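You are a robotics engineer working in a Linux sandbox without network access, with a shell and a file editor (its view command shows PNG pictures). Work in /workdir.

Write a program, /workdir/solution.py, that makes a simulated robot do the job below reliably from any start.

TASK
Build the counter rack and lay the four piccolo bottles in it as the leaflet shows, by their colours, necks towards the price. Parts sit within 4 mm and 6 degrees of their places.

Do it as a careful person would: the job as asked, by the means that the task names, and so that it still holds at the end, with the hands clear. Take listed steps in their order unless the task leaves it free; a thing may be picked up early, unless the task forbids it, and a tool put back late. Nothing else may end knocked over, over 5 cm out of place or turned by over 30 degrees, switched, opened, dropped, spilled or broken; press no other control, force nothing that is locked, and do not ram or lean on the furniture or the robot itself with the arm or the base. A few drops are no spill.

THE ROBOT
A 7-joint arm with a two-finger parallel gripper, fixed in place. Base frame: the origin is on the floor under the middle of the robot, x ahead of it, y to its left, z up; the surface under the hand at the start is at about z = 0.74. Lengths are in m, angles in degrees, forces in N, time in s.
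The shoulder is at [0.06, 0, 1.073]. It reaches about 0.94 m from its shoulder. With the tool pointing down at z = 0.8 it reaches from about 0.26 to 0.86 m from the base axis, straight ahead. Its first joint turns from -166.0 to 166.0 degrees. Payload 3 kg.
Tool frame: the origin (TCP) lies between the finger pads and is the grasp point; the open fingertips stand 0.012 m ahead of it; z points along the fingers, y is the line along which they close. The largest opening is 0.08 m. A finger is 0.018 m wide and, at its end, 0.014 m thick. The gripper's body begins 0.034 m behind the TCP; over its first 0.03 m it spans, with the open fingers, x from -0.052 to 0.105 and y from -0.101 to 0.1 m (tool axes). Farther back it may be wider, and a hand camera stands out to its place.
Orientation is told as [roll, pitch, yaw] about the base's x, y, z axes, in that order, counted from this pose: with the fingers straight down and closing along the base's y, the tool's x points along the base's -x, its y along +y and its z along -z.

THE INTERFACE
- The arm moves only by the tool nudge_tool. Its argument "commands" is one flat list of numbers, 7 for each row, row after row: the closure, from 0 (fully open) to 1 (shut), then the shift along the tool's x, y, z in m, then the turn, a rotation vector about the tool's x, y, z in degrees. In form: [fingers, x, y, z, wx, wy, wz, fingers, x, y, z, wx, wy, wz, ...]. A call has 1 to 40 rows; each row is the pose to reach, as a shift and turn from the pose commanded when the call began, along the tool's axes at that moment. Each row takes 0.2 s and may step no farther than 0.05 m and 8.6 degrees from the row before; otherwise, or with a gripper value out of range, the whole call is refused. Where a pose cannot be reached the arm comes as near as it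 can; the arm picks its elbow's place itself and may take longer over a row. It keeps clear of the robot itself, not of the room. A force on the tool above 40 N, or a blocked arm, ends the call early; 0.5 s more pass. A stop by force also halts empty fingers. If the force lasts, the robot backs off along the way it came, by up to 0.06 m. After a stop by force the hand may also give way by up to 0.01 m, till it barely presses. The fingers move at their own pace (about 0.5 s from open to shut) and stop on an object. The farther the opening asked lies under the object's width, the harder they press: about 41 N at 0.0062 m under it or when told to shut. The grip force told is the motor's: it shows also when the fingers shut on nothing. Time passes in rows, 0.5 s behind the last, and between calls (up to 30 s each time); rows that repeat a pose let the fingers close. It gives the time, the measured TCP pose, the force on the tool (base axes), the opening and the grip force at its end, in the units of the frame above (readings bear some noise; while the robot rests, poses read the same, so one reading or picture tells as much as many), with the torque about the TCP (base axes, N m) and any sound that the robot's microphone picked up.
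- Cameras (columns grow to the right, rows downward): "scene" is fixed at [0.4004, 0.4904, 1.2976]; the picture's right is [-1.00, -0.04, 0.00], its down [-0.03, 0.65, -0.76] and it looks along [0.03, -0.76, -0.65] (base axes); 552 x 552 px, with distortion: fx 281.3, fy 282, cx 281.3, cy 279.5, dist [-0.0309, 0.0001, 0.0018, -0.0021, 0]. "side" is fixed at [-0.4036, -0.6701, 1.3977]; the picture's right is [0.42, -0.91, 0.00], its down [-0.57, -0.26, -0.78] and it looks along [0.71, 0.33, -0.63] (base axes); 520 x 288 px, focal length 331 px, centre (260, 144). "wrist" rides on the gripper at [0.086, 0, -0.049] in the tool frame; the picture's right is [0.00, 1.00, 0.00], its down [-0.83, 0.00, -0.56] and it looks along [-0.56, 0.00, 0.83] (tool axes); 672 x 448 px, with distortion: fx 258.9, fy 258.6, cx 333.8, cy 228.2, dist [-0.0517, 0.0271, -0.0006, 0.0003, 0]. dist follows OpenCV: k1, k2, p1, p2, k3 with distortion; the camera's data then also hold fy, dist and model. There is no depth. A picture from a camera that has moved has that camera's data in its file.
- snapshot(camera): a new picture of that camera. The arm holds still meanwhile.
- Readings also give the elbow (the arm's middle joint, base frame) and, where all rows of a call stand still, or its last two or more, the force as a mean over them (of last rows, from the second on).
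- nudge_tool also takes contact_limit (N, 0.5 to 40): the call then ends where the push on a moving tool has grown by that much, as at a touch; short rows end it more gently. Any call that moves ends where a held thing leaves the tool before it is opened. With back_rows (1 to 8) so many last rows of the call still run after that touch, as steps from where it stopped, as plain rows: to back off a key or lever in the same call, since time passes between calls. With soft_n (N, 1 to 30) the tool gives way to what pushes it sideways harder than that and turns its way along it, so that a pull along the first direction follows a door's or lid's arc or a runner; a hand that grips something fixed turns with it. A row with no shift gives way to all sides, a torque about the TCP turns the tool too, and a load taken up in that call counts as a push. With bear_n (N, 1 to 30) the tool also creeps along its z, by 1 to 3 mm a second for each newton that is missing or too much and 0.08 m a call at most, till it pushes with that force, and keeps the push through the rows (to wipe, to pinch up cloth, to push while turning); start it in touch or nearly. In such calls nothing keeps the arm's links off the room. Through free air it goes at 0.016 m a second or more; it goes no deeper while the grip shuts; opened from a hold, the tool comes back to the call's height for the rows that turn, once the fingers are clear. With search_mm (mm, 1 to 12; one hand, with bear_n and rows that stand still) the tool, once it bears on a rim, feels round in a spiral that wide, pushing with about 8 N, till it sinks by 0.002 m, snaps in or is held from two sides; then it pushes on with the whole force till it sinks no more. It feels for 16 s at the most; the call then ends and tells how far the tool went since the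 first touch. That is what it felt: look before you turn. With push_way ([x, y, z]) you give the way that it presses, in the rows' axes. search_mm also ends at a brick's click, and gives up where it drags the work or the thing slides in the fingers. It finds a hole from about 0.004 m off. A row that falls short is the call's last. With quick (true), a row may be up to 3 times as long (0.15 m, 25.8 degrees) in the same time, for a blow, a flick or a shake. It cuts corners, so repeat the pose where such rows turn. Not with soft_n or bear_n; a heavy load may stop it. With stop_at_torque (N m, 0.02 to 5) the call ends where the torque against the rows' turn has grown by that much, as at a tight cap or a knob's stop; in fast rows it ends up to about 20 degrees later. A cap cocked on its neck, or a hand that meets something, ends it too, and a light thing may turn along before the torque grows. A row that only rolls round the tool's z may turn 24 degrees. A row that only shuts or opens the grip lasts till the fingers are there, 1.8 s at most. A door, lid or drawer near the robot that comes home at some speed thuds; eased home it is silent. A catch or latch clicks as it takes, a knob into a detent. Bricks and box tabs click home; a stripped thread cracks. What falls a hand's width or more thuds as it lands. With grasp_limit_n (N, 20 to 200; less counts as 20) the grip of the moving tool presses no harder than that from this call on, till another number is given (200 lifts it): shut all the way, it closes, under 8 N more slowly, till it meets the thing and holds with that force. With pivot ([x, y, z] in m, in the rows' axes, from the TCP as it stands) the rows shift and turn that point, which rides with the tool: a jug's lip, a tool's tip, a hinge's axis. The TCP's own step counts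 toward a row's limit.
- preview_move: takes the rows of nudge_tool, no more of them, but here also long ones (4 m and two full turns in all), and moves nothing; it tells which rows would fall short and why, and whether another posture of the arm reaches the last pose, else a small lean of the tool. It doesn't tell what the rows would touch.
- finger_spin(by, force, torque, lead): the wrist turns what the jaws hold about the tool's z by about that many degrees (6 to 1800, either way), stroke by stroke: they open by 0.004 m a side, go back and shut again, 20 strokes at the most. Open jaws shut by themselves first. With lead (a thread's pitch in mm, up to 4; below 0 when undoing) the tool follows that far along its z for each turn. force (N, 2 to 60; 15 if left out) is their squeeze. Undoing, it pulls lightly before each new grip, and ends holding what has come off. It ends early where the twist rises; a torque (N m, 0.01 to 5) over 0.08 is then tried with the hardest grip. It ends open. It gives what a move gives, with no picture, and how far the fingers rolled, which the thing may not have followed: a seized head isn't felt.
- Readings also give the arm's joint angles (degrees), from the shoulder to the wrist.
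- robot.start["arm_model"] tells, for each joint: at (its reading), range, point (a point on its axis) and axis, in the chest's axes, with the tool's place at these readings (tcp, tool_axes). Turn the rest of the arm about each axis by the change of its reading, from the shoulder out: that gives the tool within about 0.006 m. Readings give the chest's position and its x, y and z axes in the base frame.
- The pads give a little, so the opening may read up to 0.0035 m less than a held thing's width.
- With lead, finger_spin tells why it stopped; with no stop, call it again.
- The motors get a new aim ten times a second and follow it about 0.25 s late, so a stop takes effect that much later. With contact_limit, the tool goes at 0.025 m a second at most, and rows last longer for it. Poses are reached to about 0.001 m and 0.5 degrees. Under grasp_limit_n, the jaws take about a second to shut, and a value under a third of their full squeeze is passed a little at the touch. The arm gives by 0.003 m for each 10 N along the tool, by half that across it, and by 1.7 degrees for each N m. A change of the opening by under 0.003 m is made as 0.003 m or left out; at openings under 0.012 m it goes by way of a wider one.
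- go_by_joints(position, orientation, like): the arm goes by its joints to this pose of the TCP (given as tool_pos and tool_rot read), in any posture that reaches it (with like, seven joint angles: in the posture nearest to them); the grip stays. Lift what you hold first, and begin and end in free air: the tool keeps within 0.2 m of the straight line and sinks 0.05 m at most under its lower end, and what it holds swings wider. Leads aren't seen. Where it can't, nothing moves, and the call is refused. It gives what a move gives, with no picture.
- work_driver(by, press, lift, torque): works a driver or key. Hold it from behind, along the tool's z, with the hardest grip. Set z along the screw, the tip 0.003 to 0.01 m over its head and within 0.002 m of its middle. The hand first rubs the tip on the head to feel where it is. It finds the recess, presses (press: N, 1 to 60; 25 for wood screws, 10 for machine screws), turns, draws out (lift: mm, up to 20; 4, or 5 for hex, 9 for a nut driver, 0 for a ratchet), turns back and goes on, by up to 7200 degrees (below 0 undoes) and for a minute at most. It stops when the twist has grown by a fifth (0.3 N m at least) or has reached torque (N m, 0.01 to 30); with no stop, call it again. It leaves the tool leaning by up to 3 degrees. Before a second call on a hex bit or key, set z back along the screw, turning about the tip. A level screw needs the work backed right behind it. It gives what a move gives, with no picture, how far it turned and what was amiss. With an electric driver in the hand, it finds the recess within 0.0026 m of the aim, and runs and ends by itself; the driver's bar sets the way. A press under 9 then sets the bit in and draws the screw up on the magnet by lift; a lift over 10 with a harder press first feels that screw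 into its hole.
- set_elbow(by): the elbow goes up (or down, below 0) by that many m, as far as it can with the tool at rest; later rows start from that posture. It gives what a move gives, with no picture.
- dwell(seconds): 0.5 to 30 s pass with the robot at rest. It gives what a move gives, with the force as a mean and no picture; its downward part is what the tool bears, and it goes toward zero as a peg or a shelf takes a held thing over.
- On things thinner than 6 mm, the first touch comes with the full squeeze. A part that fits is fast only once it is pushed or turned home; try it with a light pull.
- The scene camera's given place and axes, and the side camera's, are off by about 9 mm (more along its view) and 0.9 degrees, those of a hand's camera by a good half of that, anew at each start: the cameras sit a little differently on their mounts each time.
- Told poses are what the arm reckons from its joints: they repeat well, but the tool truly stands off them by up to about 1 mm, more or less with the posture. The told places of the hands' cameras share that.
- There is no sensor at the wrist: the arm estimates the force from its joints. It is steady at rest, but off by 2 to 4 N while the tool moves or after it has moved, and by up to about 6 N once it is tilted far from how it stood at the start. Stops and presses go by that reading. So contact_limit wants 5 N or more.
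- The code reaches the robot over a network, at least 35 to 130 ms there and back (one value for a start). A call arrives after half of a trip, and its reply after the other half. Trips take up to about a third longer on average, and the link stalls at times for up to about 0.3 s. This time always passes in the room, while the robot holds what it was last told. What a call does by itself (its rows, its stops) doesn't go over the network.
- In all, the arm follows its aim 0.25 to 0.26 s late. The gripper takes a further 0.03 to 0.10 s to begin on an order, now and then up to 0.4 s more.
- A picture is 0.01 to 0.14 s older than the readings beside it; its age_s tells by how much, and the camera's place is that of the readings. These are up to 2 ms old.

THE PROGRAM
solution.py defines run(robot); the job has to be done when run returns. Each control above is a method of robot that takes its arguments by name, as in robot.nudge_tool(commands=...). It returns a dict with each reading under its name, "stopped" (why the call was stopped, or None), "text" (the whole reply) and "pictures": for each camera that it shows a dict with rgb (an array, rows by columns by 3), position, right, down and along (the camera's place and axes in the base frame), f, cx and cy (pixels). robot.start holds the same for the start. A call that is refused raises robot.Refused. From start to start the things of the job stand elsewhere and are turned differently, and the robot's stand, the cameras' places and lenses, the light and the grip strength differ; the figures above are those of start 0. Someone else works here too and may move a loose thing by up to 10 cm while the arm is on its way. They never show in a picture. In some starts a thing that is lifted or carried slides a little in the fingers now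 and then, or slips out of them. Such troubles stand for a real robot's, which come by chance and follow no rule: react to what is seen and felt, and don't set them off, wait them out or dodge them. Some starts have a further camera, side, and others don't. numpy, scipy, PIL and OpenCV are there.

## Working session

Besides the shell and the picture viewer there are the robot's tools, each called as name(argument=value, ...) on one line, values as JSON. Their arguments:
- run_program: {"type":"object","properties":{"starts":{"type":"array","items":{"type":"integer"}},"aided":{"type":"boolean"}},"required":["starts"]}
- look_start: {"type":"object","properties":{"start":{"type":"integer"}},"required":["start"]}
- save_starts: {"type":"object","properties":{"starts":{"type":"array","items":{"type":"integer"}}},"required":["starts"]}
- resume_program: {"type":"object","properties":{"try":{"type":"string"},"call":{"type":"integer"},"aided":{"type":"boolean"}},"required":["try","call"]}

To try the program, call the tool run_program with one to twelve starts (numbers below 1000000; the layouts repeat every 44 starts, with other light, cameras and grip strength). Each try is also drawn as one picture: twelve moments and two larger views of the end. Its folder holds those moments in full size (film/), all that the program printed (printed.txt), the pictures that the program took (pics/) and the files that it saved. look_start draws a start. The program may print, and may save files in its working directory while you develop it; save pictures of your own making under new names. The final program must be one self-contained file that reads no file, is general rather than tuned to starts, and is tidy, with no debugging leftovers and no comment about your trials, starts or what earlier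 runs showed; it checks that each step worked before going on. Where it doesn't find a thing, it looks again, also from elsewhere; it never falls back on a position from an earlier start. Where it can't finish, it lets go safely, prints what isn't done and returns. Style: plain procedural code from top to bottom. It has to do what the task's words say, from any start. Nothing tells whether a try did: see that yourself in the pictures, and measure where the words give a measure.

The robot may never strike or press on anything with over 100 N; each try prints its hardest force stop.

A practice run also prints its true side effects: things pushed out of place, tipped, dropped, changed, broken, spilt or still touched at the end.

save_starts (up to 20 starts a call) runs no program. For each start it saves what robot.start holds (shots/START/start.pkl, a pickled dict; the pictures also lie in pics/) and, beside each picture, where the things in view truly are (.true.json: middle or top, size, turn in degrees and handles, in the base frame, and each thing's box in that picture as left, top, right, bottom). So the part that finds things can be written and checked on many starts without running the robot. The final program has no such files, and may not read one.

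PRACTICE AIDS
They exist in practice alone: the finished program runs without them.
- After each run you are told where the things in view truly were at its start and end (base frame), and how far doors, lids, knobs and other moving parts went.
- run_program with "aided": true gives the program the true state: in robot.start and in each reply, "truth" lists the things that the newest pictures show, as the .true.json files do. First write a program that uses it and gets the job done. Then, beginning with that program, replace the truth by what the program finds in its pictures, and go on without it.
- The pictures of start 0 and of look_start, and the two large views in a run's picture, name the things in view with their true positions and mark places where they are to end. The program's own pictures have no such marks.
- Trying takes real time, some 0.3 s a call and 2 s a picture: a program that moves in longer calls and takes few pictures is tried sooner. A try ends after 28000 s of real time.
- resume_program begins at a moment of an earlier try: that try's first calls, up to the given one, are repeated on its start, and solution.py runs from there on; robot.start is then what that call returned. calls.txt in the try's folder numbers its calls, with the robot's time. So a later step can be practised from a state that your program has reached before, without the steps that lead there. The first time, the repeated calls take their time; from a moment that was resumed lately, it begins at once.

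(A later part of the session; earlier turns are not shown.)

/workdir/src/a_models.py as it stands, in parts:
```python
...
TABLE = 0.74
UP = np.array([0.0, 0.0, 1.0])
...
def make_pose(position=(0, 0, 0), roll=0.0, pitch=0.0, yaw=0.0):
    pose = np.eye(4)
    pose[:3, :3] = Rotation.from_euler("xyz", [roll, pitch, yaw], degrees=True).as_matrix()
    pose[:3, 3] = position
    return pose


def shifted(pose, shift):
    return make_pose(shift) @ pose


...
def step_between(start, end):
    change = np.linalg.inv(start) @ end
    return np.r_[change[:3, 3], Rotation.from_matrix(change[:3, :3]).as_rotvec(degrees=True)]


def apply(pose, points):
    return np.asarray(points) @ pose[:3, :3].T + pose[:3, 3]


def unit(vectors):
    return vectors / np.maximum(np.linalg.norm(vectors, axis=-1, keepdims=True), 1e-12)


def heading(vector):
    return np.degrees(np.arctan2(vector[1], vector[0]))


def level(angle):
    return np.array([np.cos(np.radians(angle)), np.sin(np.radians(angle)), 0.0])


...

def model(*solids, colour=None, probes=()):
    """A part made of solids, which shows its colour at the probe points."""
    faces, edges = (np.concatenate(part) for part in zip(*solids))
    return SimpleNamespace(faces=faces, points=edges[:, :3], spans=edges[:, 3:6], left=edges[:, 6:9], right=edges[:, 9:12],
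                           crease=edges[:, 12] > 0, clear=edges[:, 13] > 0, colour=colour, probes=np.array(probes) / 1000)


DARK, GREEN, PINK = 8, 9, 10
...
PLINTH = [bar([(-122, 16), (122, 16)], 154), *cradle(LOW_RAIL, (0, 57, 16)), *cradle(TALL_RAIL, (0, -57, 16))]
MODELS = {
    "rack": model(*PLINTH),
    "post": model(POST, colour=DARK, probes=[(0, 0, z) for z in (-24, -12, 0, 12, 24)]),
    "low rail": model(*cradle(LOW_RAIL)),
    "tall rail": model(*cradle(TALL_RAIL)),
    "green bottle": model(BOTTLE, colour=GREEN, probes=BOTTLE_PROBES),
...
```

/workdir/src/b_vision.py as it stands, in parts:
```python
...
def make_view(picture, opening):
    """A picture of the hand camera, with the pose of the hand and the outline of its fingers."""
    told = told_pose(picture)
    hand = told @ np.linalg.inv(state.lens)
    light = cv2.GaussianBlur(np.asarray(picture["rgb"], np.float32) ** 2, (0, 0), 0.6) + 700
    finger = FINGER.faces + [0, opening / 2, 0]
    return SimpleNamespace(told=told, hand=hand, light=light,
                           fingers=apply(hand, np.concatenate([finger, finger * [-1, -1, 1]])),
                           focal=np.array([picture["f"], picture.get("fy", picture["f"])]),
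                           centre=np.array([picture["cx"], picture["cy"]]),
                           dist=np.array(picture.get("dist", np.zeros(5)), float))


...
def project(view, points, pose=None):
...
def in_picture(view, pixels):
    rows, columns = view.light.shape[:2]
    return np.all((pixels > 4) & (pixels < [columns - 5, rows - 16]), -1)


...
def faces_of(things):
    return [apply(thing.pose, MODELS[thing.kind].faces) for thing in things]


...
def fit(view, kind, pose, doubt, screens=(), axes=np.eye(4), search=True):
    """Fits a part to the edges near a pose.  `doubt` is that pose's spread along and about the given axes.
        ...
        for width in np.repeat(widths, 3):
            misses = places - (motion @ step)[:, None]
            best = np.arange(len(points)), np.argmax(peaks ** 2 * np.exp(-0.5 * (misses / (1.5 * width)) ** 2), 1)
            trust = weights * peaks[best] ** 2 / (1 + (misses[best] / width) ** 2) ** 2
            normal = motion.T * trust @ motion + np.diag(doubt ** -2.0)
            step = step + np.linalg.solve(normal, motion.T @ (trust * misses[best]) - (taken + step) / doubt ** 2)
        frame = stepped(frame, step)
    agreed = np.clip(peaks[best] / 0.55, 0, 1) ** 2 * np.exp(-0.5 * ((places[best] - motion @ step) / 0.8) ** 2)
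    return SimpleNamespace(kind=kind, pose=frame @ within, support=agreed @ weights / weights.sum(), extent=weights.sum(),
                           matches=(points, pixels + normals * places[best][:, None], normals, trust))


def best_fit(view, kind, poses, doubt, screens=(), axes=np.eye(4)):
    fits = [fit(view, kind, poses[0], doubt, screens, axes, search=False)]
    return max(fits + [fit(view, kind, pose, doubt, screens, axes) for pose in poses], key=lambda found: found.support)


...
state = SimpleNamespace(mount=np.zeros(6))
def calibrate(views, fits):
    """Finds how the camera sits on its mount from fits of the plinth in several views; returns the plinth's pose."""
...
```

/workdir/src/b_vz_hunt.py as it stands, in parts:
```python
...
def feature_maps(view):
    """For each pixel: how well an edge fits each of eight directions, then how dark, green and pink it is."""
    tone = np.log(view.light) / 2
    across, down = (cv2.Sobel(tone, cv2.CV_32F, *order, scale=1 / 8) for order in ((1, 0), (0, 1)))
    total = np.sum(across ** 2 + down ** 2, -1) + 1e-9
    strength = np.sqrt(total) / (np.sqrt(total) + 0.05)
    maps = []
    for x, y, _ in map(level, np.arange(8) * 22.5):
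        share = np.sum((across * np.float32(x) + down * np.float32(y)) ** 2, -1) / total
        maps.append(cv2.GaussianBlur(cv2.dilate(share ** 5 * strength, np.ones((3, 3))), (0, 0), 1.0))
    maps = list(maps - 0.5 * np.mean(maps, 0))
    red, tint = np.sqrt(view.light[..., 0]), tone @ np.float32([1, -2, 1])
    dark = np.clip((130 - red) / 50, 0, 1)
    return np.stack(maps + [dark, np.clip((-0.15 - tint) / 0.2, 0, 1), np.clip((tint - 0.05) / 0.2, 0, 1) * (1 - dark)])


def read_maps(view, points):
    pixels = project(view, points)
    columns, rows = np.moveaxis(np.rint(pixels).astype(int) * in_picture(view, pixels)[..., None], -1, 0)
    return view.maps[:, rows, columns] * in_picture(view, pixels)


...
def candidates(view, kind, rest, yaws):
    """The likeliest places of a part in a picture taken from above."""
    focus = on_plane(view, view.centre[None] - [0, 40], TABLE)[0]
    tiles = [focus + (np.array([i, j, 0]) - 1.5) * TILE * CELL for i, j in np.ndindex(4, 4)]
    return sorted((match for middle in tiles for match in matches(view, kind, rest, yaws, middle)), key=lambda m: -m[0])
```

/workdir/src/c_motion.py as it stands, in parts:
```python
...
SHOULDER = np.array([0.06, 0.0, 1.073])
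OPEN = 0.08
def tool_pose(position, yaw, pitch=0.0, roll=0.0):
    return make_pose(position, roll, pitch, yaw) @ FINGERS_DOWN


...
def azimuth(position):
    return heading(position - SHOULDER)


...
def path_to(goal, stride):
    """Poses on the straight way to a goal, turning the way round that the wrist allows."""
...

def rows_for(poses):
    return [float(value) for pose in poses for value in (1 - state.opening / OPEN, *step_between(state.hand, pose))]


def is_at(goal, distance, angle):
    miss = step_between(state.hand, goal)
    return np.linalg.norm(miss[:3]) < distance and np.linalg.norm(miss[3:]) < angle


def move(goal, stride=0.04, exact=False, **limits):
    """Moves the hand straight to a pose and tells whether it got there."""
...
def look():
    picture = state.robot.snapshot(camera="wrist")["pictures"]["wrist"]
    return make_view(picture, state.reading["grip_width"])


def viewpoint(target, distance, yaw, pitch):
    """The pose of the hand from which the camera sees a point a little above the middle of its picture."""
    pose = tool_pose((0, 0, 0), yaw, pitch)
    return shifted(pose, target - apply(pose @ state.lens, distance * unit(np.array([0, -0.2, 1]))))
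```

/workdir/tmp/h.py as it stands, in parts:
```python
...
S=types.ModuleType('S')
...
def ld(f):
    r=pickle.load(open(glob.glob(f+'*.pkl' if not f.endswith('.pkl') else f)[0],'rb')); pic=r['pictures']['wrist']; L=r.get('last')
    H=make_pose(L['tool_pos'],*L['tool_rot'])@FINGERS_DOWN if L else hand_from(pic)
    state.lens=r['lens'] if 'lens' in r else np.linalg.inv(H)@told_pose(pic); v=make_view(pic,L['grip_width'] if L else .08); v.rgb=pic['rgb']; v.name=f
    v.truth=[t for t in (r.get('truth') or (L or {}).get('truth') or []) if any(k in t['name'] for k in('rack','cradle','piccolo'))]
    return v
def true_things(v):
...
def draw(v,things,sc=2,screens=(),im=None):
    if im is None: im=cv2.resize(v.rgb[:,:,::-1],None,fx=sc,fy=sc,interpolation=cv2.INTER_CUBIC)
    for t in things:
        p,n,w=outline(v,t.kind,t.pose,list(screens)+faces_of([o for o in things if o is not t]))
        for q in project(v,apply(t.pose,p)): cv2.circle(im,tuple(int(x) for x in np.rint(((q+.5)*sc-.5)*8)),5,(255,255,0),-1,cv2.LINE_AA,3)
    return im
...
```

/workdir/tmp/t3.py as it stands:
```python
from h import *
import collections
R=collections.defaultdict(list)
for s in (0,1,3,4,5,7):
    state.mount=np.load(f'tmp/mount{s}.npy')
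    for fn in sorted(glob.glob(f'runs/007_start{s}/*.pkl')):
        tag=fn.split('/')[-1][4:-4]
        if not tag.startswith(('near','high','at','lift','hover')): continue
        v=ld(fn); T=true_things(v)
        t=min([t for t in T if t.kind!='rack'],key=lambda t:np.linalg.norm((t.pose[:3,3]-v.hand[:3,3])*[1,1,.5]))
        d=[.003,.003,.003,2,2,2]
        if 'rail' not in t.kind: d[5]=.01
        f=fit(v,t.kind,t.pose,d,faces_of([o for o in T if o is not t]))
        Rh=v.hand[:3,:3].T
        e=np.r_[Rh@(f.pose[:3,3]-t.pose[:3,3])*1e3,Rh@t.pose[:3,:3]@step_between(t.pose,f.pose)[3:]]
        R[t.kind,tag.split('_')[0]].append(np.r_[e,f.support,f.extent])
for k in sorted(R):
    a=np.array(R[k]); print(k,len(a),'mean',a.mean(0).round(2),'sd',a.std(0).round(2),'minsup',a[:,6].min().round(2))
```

View /workdir/tmp/a.png

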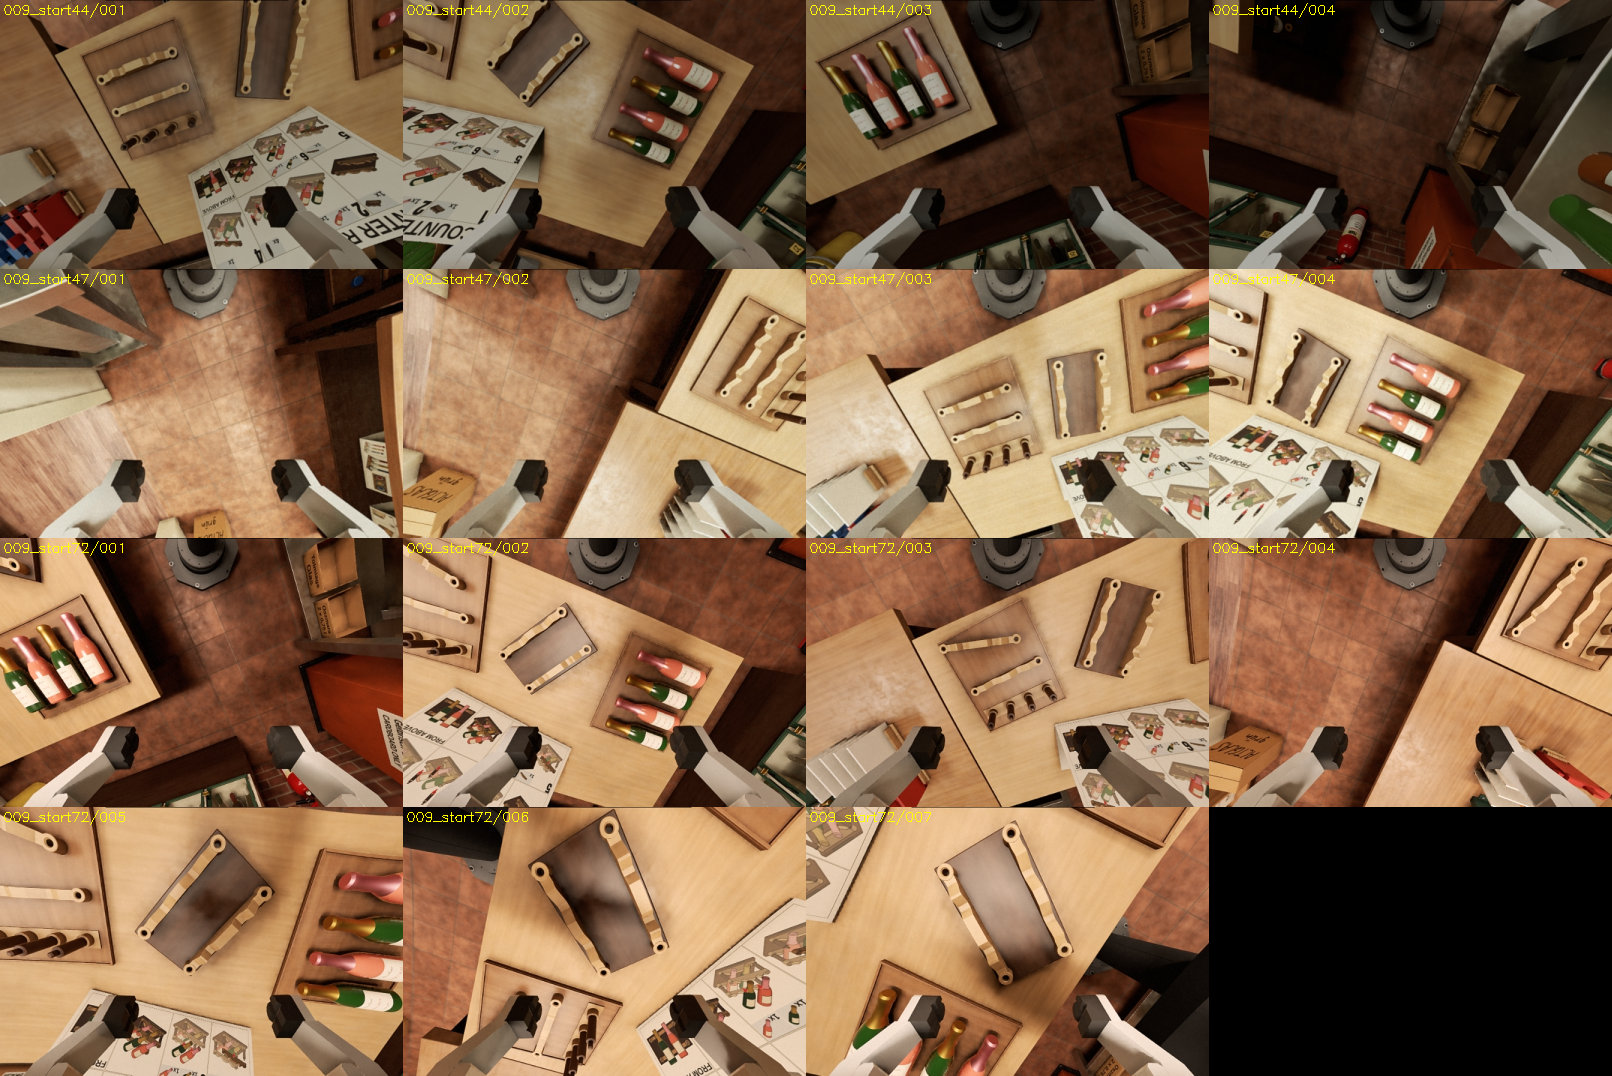

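```bash
cd /workdir && python - <<'E'
s=open('src/b_vision.py').read()
s=s.replace('''    light = cv2.GaussianBlur(np.asarray(picture["rgb"], np.float32) ** 2, (0, 0), 0.6) + 700
''','''    rgb = np.asarray(picture["rgb"], np.float32)
    light = cv2.GaussianBlur((rgb * np.float32(225 / max(np.percentile(rgb[..., 0], 92), 90))) ** 2, (0, 0), 0.6) + 700
''')
open('src/b_vision.py','w').write(s)

s=open('src/c_motion.py').read()
a=s.index('def rows_for'); b=s.index('def is_at')
s=s[:a]+'''def rows_for(poses):
    rows, turn = [], np.zeros(3)
    for pose in poses:
        step = step_between(state.hand, pose)
        turn = min(step[3:], step[3:] - 360 * unit(step[3:]), key=lambda way: np.linalg.norm(way - turn))
        rows += [1 - state.opening / OPEN, *step[:3], *turn]
    return [float(value) for value in rows]


'''+s[b:]
s+='''

def can_reach(goal):
    poses = path_to(goal, 0.1)
    return "would fall short" not in state.robot.preview_move(commands=rows_for(poses[::-1][::3][::-1]))["text"]


def stretch(hand):
    """How far the wrist stands from the shoulder with the hand in a pose."""
    x, y, z = apply(np.linalg.inv(hand), SHOULDER)
    return np.hypot(np.hypot(x, y) - 0.088, z + 0.207)


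def hand_corners(opening):
    tips = [(x, y, 0.012) for x in (-0.009, 0.009) for y in (-opening / 2 - 0.014, opening / 2 + 0.014)]
    return np.array(tips + [(x, y, -0.034) for x in (-0.052, 0.105) for y in (-0.101, 0.101)])


def clearance(hand, opening, points):
    """How far the fingers and the gripper's body stay from the points, on their way in along the tool's z."""
    x, y, z = apply(np.linalg.inv(hand), points).T
    fingers = np.max([abs(x) - 0.011, z - 0.012, abs(y) - opening / 2 - 0.015 - np.maximum(-0.008 - z, 0)], 0)
    body = np.max([abs(x - 0.0265) - 0.0785, z + 0.034, abs(y) - 0.101], 0)
    return np.minimum(fingers, body).min(initial=1.0)


def points_of(things):
    return np.concatenate([np.zeros((0, 3))] + [apply(thing.pose, MODELS[thing.kind].points) for thing in things])


def travel(goal, **arrival):
    """Goes to a pose over everything that stands near the way, and tells whether it got there."""
    start, end = state.hand[:3, 3], goal[:3, 3]
    stops = [start, end]
    if abs(azimuth(end) - azimuth(start)) > 70:
        stops.insert(1, 0.5 * level((azimuth(end) + azimuth(start)) / 2))
    way = np.concatenate([np.linspace(a, b, 12) for a, b in zip(stops, stops[1:])])
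    points = points_of(state.loose + ([state.rack] if state.rack else []))
    near = np.linalg.norm(points[:, None, :2] - way[:, :2], axis=2).min(1) < 0.17
    load = np.r_[hand_corners(OPEN), points_of([state.held] if state.held else [])]
    hanging = max(pose[2, 3] - apply(pose, load)[:, 2].min() for pose in path_to(goal, 1.0) + [state.hand])
    height = max(points[near, 2].max(initial=TABLE + 0.04) + hanging + (0.02 if state.held else 0.06), end[2])
    if start[2] < height - 0.005 and not move(shifted(state.hand, UP * (height - start[2]))):
        return False
    if len(stops) > 2 and not move(tool_pose(stops[1] + UP * max(height, start[2]), heading(stops[1]))):
        return False
    if end[2] < height - 0.005 and not move(shifted(goal, UP * (height - end[2]))):
        return False
    return move(goal, **arrival)
'''
open('src/c_motion.py','w').write(s)
E
cat > src/d_world.py <<'E'


# ---------------------------------------------------------------- where things are

# The leaflet's steps in their order, in the plinth's frame: its price is on the side towards -y.
STEPS = [
    ("green bottle", make_pose((-0.04, 0.004, 0.056), roll=90)),
    ("pink bottle", make_pose((0.04, 0.004, 0.056), roll=90)),
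    *[("post", make_pose((x, y, 0.067))) for y in (0.057, -0.057) for x in (-0.1, 0.1)],
    ("low rail", make_pose((0, 0.057, 0.096))),
    ("tall rail", make_pose((0, -0.057, 0.096))),
    ("pink bottle", make_pose((-0.04, 0.004, 0.136), roll=90)),
    ("green bottle", make_pose((0.04, 0.004, 0.136), roll=90)),
]

# How a part may lie, as (height over the table, roll, turn after which it looks the same); first as it is laid out.
RESTS = {
    "bottle": [(0.031, 90, 360), (0.06, 90, 360), (0.14, 90, 360)],
    "post": [(0.06, 0, 5), (0.016, 90, 180), (0.04, 90, 180), (0.085, 90, 180)],
    "rail": [(0.006, 0, 180), (0.018, 92, 360), (0.037, 180, 180), (0.096, 0, 180)],
}
ROUGH = (0.006, 0.006, 0.006, 3, 3, 3)
FINE = (0.003, 0.003, 0.002, 1, 1, 2)


def family(kind):
    return kind.split()[-1]


def middle_of(thing):
    return apply(thing.pose, (0, 0, 0.014 if family(thing.kind) == "rail" else 0))


def rack_parts():
    """The parts that belong to the rack by now, its two fixed rails included."""
    fixed = [("low rail", make_pose((0, 0.057, 0.016))), ("tall rail", make_pose((0, -0.057, 0.016)))]
    return [SimpleNamespace(kind=kind, pose=state.rack.pose @ pose) for kind, pose in fixed + list(state.placed.values())]


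def update_rack_model():
    MODELS["rack"] = model(*PLINTH, *[moved(MODELS[kind].solid, pose) for kind, pose in state.placed.values()])


def screens_for(part=None):
    """The faces of everything known that may hide a part."""
    held = [SimpleNamespace(kind=state.held.kind, pose=state.hand @ state.held.pose)] if state.held else []
    return faces_of([thing for thing in [state.rack] + state.loose + held if thing and thing is not part])


def look_down_on(point, distance=0.46):
    """A picture from above; the hand stays within easy reach for it."""
    bearing = heading(point)
    target = level(bearing) * np.clip(np.hypot(*point[:2]), 0.4, 0.66) + UP * TABLE
    travel(viewpoint(target, distance, bearing, 20))
    view = look()
    view.maps = feature_maps(view)
    return view


def sightings(view, kind, rest, count):
    """Fits of a part at its likeliest places in a picture."""
    height, roll, turn = rest
    found = []
    for _, pose in candidates(view, kind, make_pose(UP * (TABLE + height), roll), range(0, turn, 5))[:count]:
        seen = fit(view, kind, pose, ROUGH)
        shape = MODELS[kind]
        coloured = not shape.colour or read_maps(view, apply(seen.pose, shape.probes))[shape.colour].mean() > 0.55
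        if coloured and seen.extent * seen.support > 12 and in_picture(view, project(view, points_of([seen]))).mean() > 0.8:
            found.append(seen)
    return found


def find_rack(bearings):
    """Looks for the rack in one direction after another, and tells whether it was found."""
    for bearing in bearings:
        view = look_down_on(0.56 * level(bearing))
        seen = sightings(view, "rack", (0, 0, 360), 4)
        seen += [fit(view, "rack", found.pose @ make_pose(yaw=180), ROUGH) for found in seen]
        if seen and max(found.support for found in seen) > 0.55:
            state.rack = max(seen, key=lambda found: found.support)
            return True
    return False


def calibrate_on_rack():
    """Looks at the plinth from three sides to learn its place, which way it faces, and how the camera is mounted."""
    middle, views = state.rack.pose[:3, 3] + 0.03 * UP, []
    for distance, turn, pitch in (0.3, 0, 15), (0.27, -70, 10), (0.27, 110, 20):
        travel(viewpoint(middle, distance, azimuth(middle) + turn, pitch))
        views.append(look())
    ways = [[best_fit(view, "rack", [state.rack.pose @ make_pose(yaw=turn)], ROUGH) for view in views] for turn in (0, 180)]
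    fits = max(ways, key=lambda way: sum(found.support for found in way))
    if min(found.support for found in fits) < 0.5:
        return False
    for _ in range(2):
        state.rack.pose = calibrate(views, fits)
        fits = [fit(view, "rack", state.rack.pose, FINE, search=False) for view in views]
    return min(found.support for found in fits) > 0.55


def overlaps(a, b):
    gaps = np.linalg.norm(points_of([a])[::16, None] - points_of([b])[::16], axis=2)
    return np.mean(gaps.min(1) < 0.008) > 0.5


def survey(first=None):
    """Looks over the table, at a given point first, till every part that is still to be fitted has been found."""
    wanted = [kind for number, (kind, _) in enumerate(STEPS) if number not in state.placed]
    bearing = heading(state.rack.pose[:3, 3])
    spots = ([] if first is None else [first]) + [0.6 * level(bearing + turn) for turn in (28, -28, 0)]
    spots += [reach * level(bearing + turn) for reach, turn in ((0.7, -24), (0.7, 24), (0.5, 55), (0.4, 0), (0.5, -55))]
    views, seen, searched = [], [], set()

    def settle():
        state.loose, missing = [], list(wanted)
        for found in sorted(seen, key=lambda found: -found.support):
            taken = state.loose + rack_parts()
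            if found.kind in missing and found.support > 0.52 and not any(overlaps(found, other) for other in taken):
                state.loose.append(found)
                missing.remove(found.kind)
        return set(missing + [found.kind for found in state.loose if found.support < 0.62])

    for spot in spots:
        views.append(look_down_on(spot))
        for tier in range(4 if len(views) > 2 else 1):
            for number, view in enumerate(views):
                for kind in settle():
                    if tier < len(RESTS[family(kind)]) and (number, kind, tier) not in searched:
                        searched.add((number, kind, tier))
                        seen += sightings(view, kind, RESTS[family(kind)][tier], 5 + wanted.count(kind))
        if not settle() or len(views) > 4 and len(state.loose) == len(wanted):
            return
E
python - <<'E'
s=open('/workdir/src/a_models.py').read()
s=s.replace('''def model(*solids, colour=None, probes=()):''','''def moved(solid, pose):
    faces, edges = solid
    return apply(pose, faces), np.c_[apply(pose, edges[:, :3]), edges[:, 3:12] @ np.kron(np.eye(3), pose[:3, :3].T), edges[:, 12:]]


def model(*solids, colour=None, probes=()):''')
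s=s.replace("return SimpleNamespace(faces=faces, points","return SimpleNamespace(solid=(faces, edges), faces=faces, points")
open('/workdir/src/a_models.py','w').write(s)
E
cat > tmp/t8.py <<'E'
from h import *
for d in sys.argv[1:]:
    vs=[ld(f) for f in sorted(glob.glob(d+'/00[1-7].pkl'))]; T=[]
    for v in vs:
        if len(v.truth)==11: T=true_things(v)
    state.mount=np.zeros(6); state.placed={}; state.loose=[]; state.held=None; state.rack=None
    def ldo(point,distance=0):
        v=min([v for v in vs[:4] if not any(v is u for u in used)] or vs[:4],key=lambda v:abs(heading(v.hand[:3,3])-heading(point))); used.append(v); v.maps=feature_maps(v); return v
    S.look_down_on=ldo; S.travel=lambda *a,**k:True
    it=iter(vs[4:]); S.look=lambda:next(it)
    t0=time.time(); used=[]; ok=find_rack([40,0,-40]); sup=state.rack.support; ok2=calibrate_on_rack(); t1=time.time(); used=[]; survey(); 
    print(d,ok,round(sup,2),ok2,round(t1-t0),round(time.time()-t1),len(used),state.mount*[1e3,1e3,1e3,1,1,1],step_between(T[0].pose,state.rack.pose)*[1e3,1e3,1e3,1,1,1])
    out=[]
    for f in state.loose:
        t=min([t for t in T if t.kind==f.kind],key=lambda t:np.linalg.norm((t.pose-f.pose)[:3,3])); out.append(f'{f.kind[:2]} {f.support:.2f} {np.linalg.norm((t.pose-f.pose)[:3,3])*1000:.0f}')
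    print('   ',len(out),' | '.join(out))
E
python tmp/t8.py runs/009_start{44,47,51} > tmp/o1 2>&1 & python tmp/t8.py runs/009_start{66,72} runs/008_start5{3,5} > tmp/o2 2>&1; wait; cat tmp/o1 tmp/o2
```

```text
runs/009_start44 True 0.82 True 11 56 5 [-0.646  1.934  2.68  -0.116  0.561 -0.022] [ 0.192 -2.723 -0.294 -0.085 -0.027  0.435]
    10 ta 0.84 3 | lo 0.80 5 | po 0.77 4 | po 0.73 3 | pi 0.70 6 | po 0.69 5 | gr 0.68 6 | gr 0.66 5 | po 0.64 4 | pi 0.54 6
runs/009_start47 True 0.76 True 8 68 8 [-4.898  1.1    4.342 -0.015  0.111  0.005] [ 0.009 -0.953  0.06  -0.036  0.007  0.065]
    8 po 0.78 1 | lo 0.77 3 | po 0.75 1 | po 0.74 4 | gr 0.73 3 | ta 0.71 3 | po 0.71 3 | gr 0.71 2
runs/009_start51 True 0.84 True 8 53 5 [ 1.893 -0.717 -2.843  0.03   0.263 -0.231] [-0.053  0.848 -0.134 -0.018 -0.038  0.511]
    10 ta 0.83 3 | lo 0.83 3 | po 0.82 4 | po 0.79 3 | pi 0.78 4 | gr 0.78 3 | gr 0.76 4 | po 0.75 2 | po 0.74 3 | pi 0.53 27
runs/009_start66 True 0.8 True 10 127 8 [-1.377 -0.993  2.227 -0.241  0.337  0.051] [-0.307 -0.711  0.074 -0.004 -0.02   0.103]
    8 ta 0.80 2 | lo 0.77 2 | po 0.74 3 | pi 0.68 4 | gr 0.66 3 | po 0.65 2 | po 0.64 2 | po 0.64 3
runs/009_start72 True 0.83 True 7 12 2 [-1.425  3.45   5.333  0.621  0.172 -0.85 ] [ 1.278 -2.483 -0.17  -0.036 -0.046  0.949]
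    10 lo 0.82 6 | po 0.80 7 | ta 0.79 4 | po 0.79 8 | po 0.77 7 | gr 0.73 7 | po 0.71 8 | pi 0.69 8 | gr 0.67 10 | pi 0.65 9
runs/008_start53 True 0.77 True 8 43 5 [ 2.11  -0.963  0.812  0.262 -0.363  0.242] [ 0.049 -2.415  0.284 -0.065 -0.042 -0.371]
    10 po 0.79 4 | gr 0.78 3 | lo 0.76 4 | po 0.75 6 | po 0.72 4 | po 0.71 2 | ta 0.71 4 | gr 0.69 4 | pi 0.63 2 | pi 0.62 2
runs/008_start55 True 0.75 True 3 22 5 [ 1.537 -2.731  3.756 -0.043 -0.047  0.157] [-1.961 -0.051 -0.06  -0.028  0.029 -0.612]
    10 lo 0.80 5 | ta 0.80 3 | po 0.76 6 | po 0.74 3 | po 0.74 3 | po 0.73 3 | gr 0.73 5 | pi 0.63 4 | gr 0.62 3 | pi 0.61 3
```

```bash
cd /workdir && cat > tmp/t7.py <<'E'
from h import *
ims=[]
for a in sys.argv[1:]:
    f,k=a.split(':'); k+=' bottle'
    v=ld(f); v.maps=feature_maps(v)
    c=candidates(v,k,make_pose((0,0,.771),90),range(0,360,5))[:4]
    im=cv2.resize(v.rgb[:,:,::-1],None,fx=3,fy=3,interpolation=cv2.INTER_CUBIC)
    F=[fit(v,k,p,ROUGH) for s,p in c]
    print(a,[(round(s,2),round(f.support,2),round(read_maps(v,apply(f.pose,MODELS[k].probes))[MODELS[k].colour].mean(),2)) for (s,p),f in zip(c,F)])
    for f in F[:2]: draw(v,[f],3,im=im)
    m=cv2.resize((np.dstack([v.maps[DARK],v.maps[GREEN],v.maps[PINK]])*255).astype('uint8'),None,fx=3,fy=3)
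    q=(project(v,np.mean([t.pose[:3,3] for t in true_things(v) if 'bottle' in t.kind],0))*3).astype(int); x,y=np.clip(q-280,0,[2016-560,1344-560])
    ims.append(np.vstack([z[y:y+560,x:x+560] for z in (im,m)]))
cv2.imwrite('tmp/a.png',np.hstack(ims))
E
python tmp/t7.py runs/009_start47/004.pkl:pink runs/009_start66/002.pkl:pink runs/009_start51/003.pkl:pink 2>&1 | sed 's/np.float[0-9]*//g'
```

```text
runs/009_start47/004.pkl:pink [((0.23), (0.71), (0.37)), ((0.21), (0.68), (0.36)), ((0.15), (0.46), (0.53)), ((0.14), (0.33), (0.53))]
runs/009_start66/002.pkl:pink [((0.35), (0.52), (0.72)), ((0.32), (0.48), (0.64)), ((0.23), (0.44), (0.6)), ((0.22), (0.36), (0.33))]
runs/009_start51/003.pkl:pink [((0.12), (0.35), (0.2)), ((0.12), (0.41), (0.05)), ((0.1), (0.3), (0.51)), ((0.1), (0.33), (0.42))]
```

View /workdir/tmp/a.png

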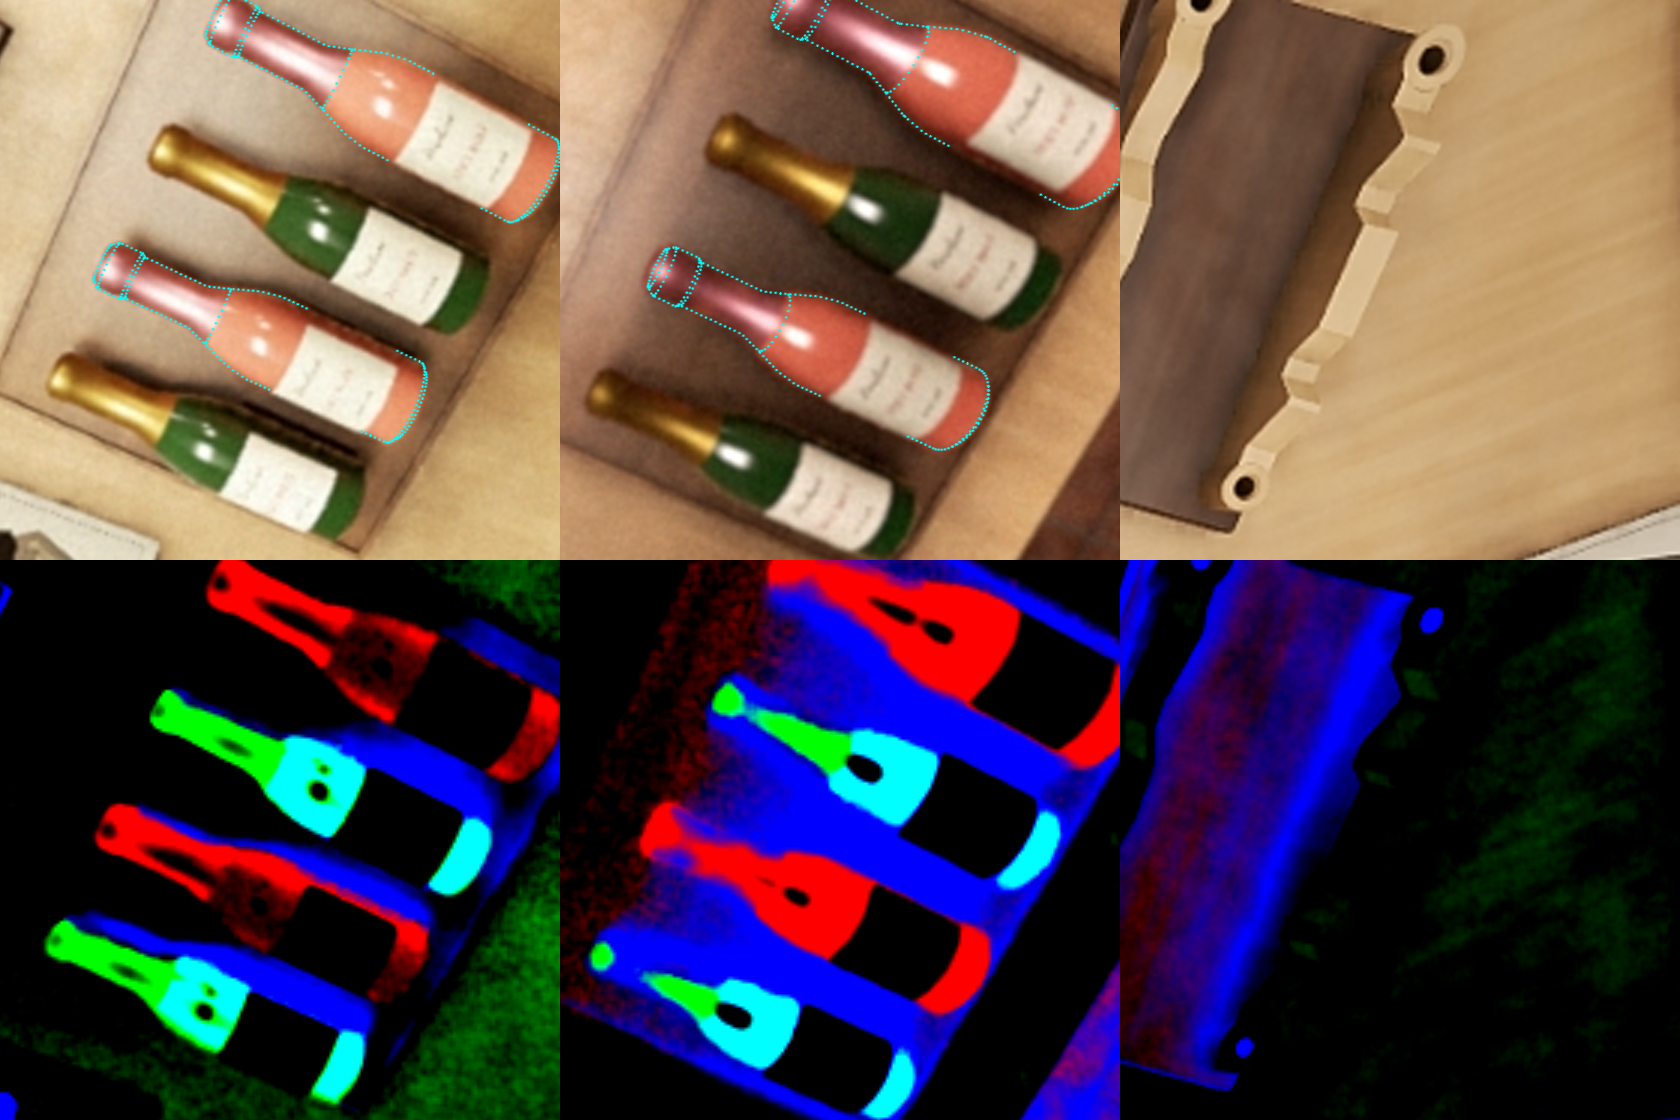

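```bash
cd /workdir && python - <<'E'
s=open('src/b_vz_hunt.py').read()
a=s.index('    red, tint = '); b=s.index('def read_maps')
s=s[:a]+'''    red, tint = np.sqrt(view.light[..., 0]), tone @ np.float32([1, -2, 1])
    tint -= np.percentile(tint[red >= np.percentile(red, 75)], 35)
    colours = [(120 - red) / 40, (-0.04 - tint) / 0.12, np.minimum((tint - 0.15) / 0.12, (red - 70) / 40)]
    return np.stack(maps + [cv2.morphologyEx(np.clip(c, 0, 1), cv2.MORPH_CLOSE, np.ones((7, 7))) for c in colours])


'''+s[b:]
open('src/b_vz_hunt.py','w').write(s)
E
cat > tmp/t9.py <<'E'
from h import *
import collections
out=[]
for d in sys.argv[1:]:
    vs=[ld(f) for f in sorted(glob.glob(d+'/00[1-7].pkl'))]; T=[]
    for v in vs:
        if len(v.truth)==11: T=true_things(v)
    state.mount=np.zeros(6); state.placed={}; state.loose=[]; state.held=None; state.rack=T[0]
    V=[];F=[]
    for v in vs:
        f=best_fit(v,'rack',[T[0].pose],ROUGH)
        if f.support>.6 and f.extent>100: V.append(v);F.append(f)
    P=calibrate(V,F); state.rack.pose=P
    print(d,len(V),state.mount*[1e3,1e3,1e3,1,1,1],step_between(true_things(vs[-1])[0].pose,P)*[1e3,1e3,1e3,1,1,1])
    for v in vs[:4]:
        v.maps=feature_maps(v)
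        if np.sort([np.linalg.norm((t.pose-v.told)[:2,3]) for t in T])[0]>.4: continue
        for k in ('green bottle','pink bottle','post','low rail','tall rail'):
          for tier,(h,r,turn) in enumerate(RESTS[family(k)][:2]):
            for rank,(s,p) in enumerate(candidates(v,k,make_pose(UP*(TABLE+h),r),range(0,turn,5))[:7]):
                f=fit(v,k,p,ROUGH); m=MODELS[k]
                col=read_maps(v,apply(f.pose,m.probes))[m.colour].mean() if m.colour else 1
                ins=in_picture(v,project(v,points_of([f]))).mean()
                ov=[t for t in T[1:]+rack_parts()[:2] if overlaps(f,t)]
                t=min([t for t in T if t.kind==k],key=lambda t:np.linalg.norm((t.pose-f.pose)[:3,3]))
                ax=0 if 'rail' in k else 2
                good=np.linalg.norm((t.pose-f.pose)[:3,3])<.009 and abs(t.pose[:3,ax]@f.pose[:3,ax])>.99 and abs(t.pose[:3,2]@f.pose[:3,2])>.98
                out.append((k,tier,'good' if good else 'over' if ov else 'bad',rank,s,f.support,col,f.extent,ins,v.name,T.index(t) if False else [i for i,u in enumerate(T) if u is t][0]))
pickle.dump(out,open(f'tmp/cand_{os.getpid()}.pk','wb'))
E
rm -f tmp/cand_*.pk; export OMP_NUM_THREADS=1 OPENBLAS_NUM_THREADS=1; python tmp/t9.py runs/009_start* > tmp/o1 2>&1 & python tmp/t9.py runs/008_start* > tmp/o2 2>&1; wait; cat tmp/o1 tmp/o2
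cat > tmp/t10.py <<'E'
import pickle,glob,numpy as np,collections
np.set_printoptions(suppress=True,linewidth=200,precision=2)
D=sum([pickle.load(open(f,'rb')) for f in glob.glob('tmp/cand_*.pk')],[])
for k in ('green bottle','pink bottle','post','low rail','tall rail'):
    best={}
    for d in D:
        if d[0]==k and d[2]=='good' and d[1]==0:
            key=(d[9][:16],d[10]); 
            if key not in best or d[5]>best[key][5]: best[key]=d
    a=np.array([d[3:9] for d in best.values()]); print(k,len(a),'good sup',np.sort(a[:,2])[:6],'col',np.sort(a[:,3])[:5],'rank',np.sort(a[:,0])[-4:],'ext',a[:,4].min().round())
    for tier in (0,1):
      for lab in('bad','over'):
        a=np.array([d[3:9] for d in D if d[0]==k and d[1]==tier and d[2]==lab and d[8]>.8 and d[6]>.5]).reshape(-1,6); a=a[np.argsort(-a[:,2])][:6]
        print('    ',tier,lab,' '.join(f'{x[2]:.2f}/{x[3]:.1f}/{x[4]:.0f}' for x in a))
E
python tmp/t10.py
```

```text
runs/009_start44 5 [ 0.252  0.555  2.447 -0.401  0.266  0.501] [ 0.123 -2.727 -0.288 -0.082  0.03  -0.164]
runs/009_start47 5 [-6.301  0.158  4.179 -0.212  0.42  -0.131] [-0.032 -0.982  0.24  -0.07  -0.024  0.297]
runs/009_start51 6 [ 2.217 -2.135 -3.034 -0.25   0.146 -0.   ] [-0.089  0.811 -0.103 -0.051 -0.017  0.259]
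runs/009_start66 6 [-1.954 -1.212  2.491 -0.268  0.406  0.297] [-0.368 -0.703 -0.081 -0.034  0.046 -0.099]
runs/009_start72 6 [-0.034  2.614  5.286  0.462 -0.353  0.22 ] [ 1.195 -2.507 -0.222 -0.052 -0.001 -0.22 ]
runs/008_start53 5 [ 1.493 -2.213  0.697 -0.009 -0.228  0.207] [ 0.011 -2.419  0.149 -0.045 -0.026 -0.295]
runs/008_start54 5 [ 1.251 -2.546 -4.962  0.326 -0.235 -0.732] [ 1.085  1.045  0.718  0.004  0.049 -0.207]
runs/008_start55 5 [ 1.607 -3.542  3.76  -0.205  0.    -0.164] [-1.936 -0.055 -0.24  -0.023  0.018 -0.3  ]
runs/008_start56 5 [-2.255 -1.7    4.064  0.349  0.183  0.206] [-2.445  0.598 -0.571 -0.001  0.029 -0.258]
runs/008_start57 5 [ 2.467 -2.146 -8.695  0.278  0.165  0.068] [-0.627  1.133  0.138 -0.045  0.018  0.129]
runs/008_start58 5 [ 1.881  0.252 -7.136 -0.448 -0.13  -0.176] [ 1.785 -0.828 -0.044 -0.022  0.1   -0.386]
green bottle 22 good sup [0.59 0.6  0.61 0.65 0.65 0.67] col [0.6  0.6  0.61 0.63 0.67] rank [1. 2. 2. 3.] ext 63.0
     0 bad 0.63/0.9/71 0.63/0.8/72 0.62/0.8/72 0.53/0.6/81 0.47/0.6/80 0.43/0.5/80
     0 over 
     1 bad 0.56/0.9/65 0.55/0.8/90 0.54/1.0/77 0.54/1.0/75 0.54/0.8/80 0.54/1.0/85
     1 over 
pink bottle 21 good sup [0.52 0.53 0.53 0.54 0.54 0.55] col [0.7  0.73 0.73 0.76 0.79] rank [1. 1. 1. 2.] ext 65.0
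     0 bad 0.54/0.6/79 0.50/0.6/101 0.49/0.9/114 0.46/0.8/100 0.46/0.8/98 0.45/1.0/106
     0 over 0.50/0.6/94
     1 bad 0.54/0.8/82 0.53/0.9/90 0.50/0.8/90 0.50/0.9/115 0.49/1.0/91 0.48/0.8/99
     1 over 
post 41 good sup [0.63 0.64 0.64 0.66 0.67 0.69] col [1. 1. 1. 1. 1.] rank [4. 4. 4. 5.] ext 35.0
     0 bad 0.65/0.9/14 0.60/1.0/13 0.56/0.9/37 0.55/0.7/43 0.53/0.7/44 0.53/0.7/42
     0 over 
     1 bad 0.55/1.0/42 0.54/1.0/43 0.53/0.9/25 0.53/0.6/38 0.52/0.6/43 0.52/1.0/22
     1 over 
low rail 11 good sup [0.71 0.71 0.75 0.77 0.77 0.79] col [1. 1. 1. 1. 1.] rank [1. 1. 1. 1.] ext 146.0
     0 bad 0.66/1.0/170 0.52/1.0/166 0.51/1.0/185 0.49/1.0/191 0.49/1.0/157 0.49/1.0/186
     0 over 0.83/1.0/177 0.83/1.0/190 0.83/1.0/197 0.82/1.0/179 0.81/1.0/186 0.79/1.0/186
     1 bad 0.70/1.0/102 0.69/1.0/115 0.69/1.0/149 0.69/1.0/138 0.69/1.0/152 0.68/1.0/169
     1 over 0.62/1.0/141 0.61/1.0/138 0.61/1.0/138 0.61/1.0/134 0.59/1.0/142 0.59/1.0/144
tall rail 11 good sup [0.67 0.69 0.71 0.8  0.8  0.82] col [1. 1. 1. 1. 1.] rank [0. 0. 0. 3.] ext 175.0
     0 bad 0.65/1.0/215 0.62/1.0/179 0.54/1.0/189 0.53/1.0/180 0.52/1.0/202 0.51/1.0/197
     0 over 0.83/1.0/187 0.83/1.0/209 0.82/1.0/205 0.82/1.0/205 0.82/1.0/188 0.80/1.0/216
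     1 bad 0.70/1.0/133 0.69/1.0/114 0.68/1.0/162 0.68/1.0/137 0.67/1.0/155 0.67/1.0/120
     1 over 0.62/1.0/134 0.61/1.0/145 0.60/1.0/141 0.59/1.0/138 0.58/1.0/145 0.56/1.0/111
```

```bash
cd /workdir && python - <<'E'
s=open('src/b_vision.py').read()
s=s.replace('''    return SimpleNamespace(kind=kind, pose=frame @ within, support=agreed @ weights / weights.sum(), extent=weights.sum(),
''','''    ways = weights[:, None] * (normals @ level(np.arange(0, 180, 15))[:2]) ** 4
    support = np.mean([agreed @ weights / weights.sum(), np.min(agreed @ ways / (ways.sum(0) + 1e-9))])
    return SimpleNamespace(kind=kind, pose=frame @ within, support=support, extent=weights.sum(),
''')
open('src/b_vision.py','w').write(s)
s=open('src/a_models.py').read()
s=s.replace("np.sin(np.radians(angle)), 0.0])","np.sin(np.radians(angle)), 0.0 * angle])")
open('src/a_models.py','w').write(s)
E
rm -f tmp/cand_*.pk; export OMP_NUM_THREADS=1 OPENBLAS_NUM_THREADS=1; sed -i 's/f.support>.6 and/f.support>.55 and/' tmp/t9.py; time (python tmp/t9.py runs/009_start* > tmp/o1 2>&1 & python tmp/t9.py runs/008_start* > tmp/o2 2>&1; wait); python tmp/t10.py;  python tmp/t3.py | sed -E 's/mean \[[^]]* ([0-9.]+) +[0-9.]+ *\] sd.*minsup/\1/' | paste - - - - -
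```

```text
green bottle 22 good sup [0.52 0.55 0.56 0.57 0.59 0.59] col [0.6  0.6  0.6  0.61 0.63] rank [2. 2. 3. 3.] ext 63.0
     0 bad 0.55/0.8/72 0.54/0.8/72 0.53/0.9/71 0.49/0.6/81 0.42/0.6/80 0.39/0.5/86
     0 over 
     1 bad 0.49/1.0/75 0.49/0.8/80 0.49/1.0/76 0.48/1.0/85 0.47/0.6/90 0.47/1.0/92
     1 over 
pink bottle 21 good sup [0.47 0.48 0.49 0.49 0.5  0.5 ] col [0.7  0.73 0.73 0.76 0.79] rank [1. 1. 1. 2.] ext 65.0
     0 bad 0.52/0.6/79 0.44/0.6/101 0.42/0.9/84 0.41/0.8/100 0.41/0.9/114 0.41/0.9/81
     0 over 0.49/0.6/94
     1 bad 0.48/0.9/115 0.47/0.8/82 0.46/0.7/79 0.45/0.8/99 0.45/0.9/103 0.45/0.8/81
     1 over 
post 41 good sup [0.58 0.61 0.62 0.63 0.64 0.65] col [1. 1. 1. 1. 1.] rank [4. 4. 4. 5.] ext 35.0
     0 bad 0.57/1.0/13 0.55/0.9/20 0.54/0.9/37 0.52/0.7/43 0.51/0.7/44 0.49/0.8/42
     0 over 
     1 bad 0.50/0.6/38 0.49/0.8/43 0.48/1.0/40 0.48/1.0/37 0.48/1.0/52 0.47/0.9/25
     1 over 
low rail 11 good sup [0.61 0.62 0.63 0.69 0.69 0.7 ] col [1. 1. 1. 1. 1.] rank [1. 1. 1. 1.] ext 146.0
     0 bad 0.52/1.0/170 0.44/1.0/157 0.44/1.0/159 0.43/1.0/166 0.42/1.0/187 0.41/1.0/185
     0 over 0.75/1.0/190 0.74/1.0/177 0.73/1.0/179 0.73/1.0/197 0.71/1.0/186 0.70/1.0/169
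     1 bad 0.57/1.0/138 0.56/1.0/152 0.55/1.0/150 0.55/1.0/115 0.55/1.0/162 0.54/1.0/137
     1 over 0.52/1.0/138 0.51/1.0/144 0.51/1.0/142 0.50/1.0/118 0.50/1.0/130 0.49/1.0/142
tall rail 11 good sup [0.63 0.66 0.66 0.73 0.73 0.73] col [1. 1. 1. 1. 1.] rank [0. 0. 0. 3.] ext 175.0
     0 bad 0.49/1.0/179 0.47/1.0/215 0.47/1.0/197 0.45/1.0/189 0.45/1.0/202 0.44/1.0/173
     0 over 0.78/1.0/187 0.76/1.0/209 0.76/1.0/186 0.75/1.0/205 0.75/1.0/205 0.74/1.0/188
     1 bad 0.60/1.0/114 0.54/1.0/138 0.54/1.0/122 0.53/1.0/105 0.53/1.0/121 0.53/1.0/126
     1 over 0.51/1.0/134 0.48/1.0/145 0.48/1.0/145 0.47/1.0/138 0.46/1.0/95 0.46/1.0/146
('green bottle', 'at') 12 0.49 0.27	('green bottle', 'high') 12 0.58 0.49	('green bottle', 'hover') 11 0.49 0.3	('green bottle', 'lift') 12 0.52 0.32	('green bottle', 'near') 12 0.59 0.48
('low rail', 'at') 6 0.58 0.47	('low rail', 'high') 6 0.68 0.61	('low rail', 'hover') 6 0.5 0.4	('low rail', 'lift') 6 0.52 0.41	('low rail', 'near') 6 0.69 0.66
('pink bottle', 'at') 12 0.51 0.29	('pink bottle', 'high') 12 0.63 0.58	('pink bottle', 'hover') 12 0.43 0.31	('pink bottle', 'lift') 12 0.5 0.31	('pink bottle', 'near') 12 0.58 0.47
('post', 'at') 24 0.53 0.44	('post', 'high') 24 0.68 0.58	('post', 'hover') 24 0.46 0.36	('post', 'lift') 24 0.48 0.4	('post', 'near') 24 0.64 0.59
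('tall rail', 'at') 6 0.6 0.45	('tall rail', 'high') 6 0.71 0.64	('tall rail', 'hover') 6 0.56 0.43	('tall rail', 'lift') 6 0.6 0.45	('tall rail', 'near') 6 0.66 0.42
real	2m55.423s
user	5m37.858s
sys	0m0.536s
```

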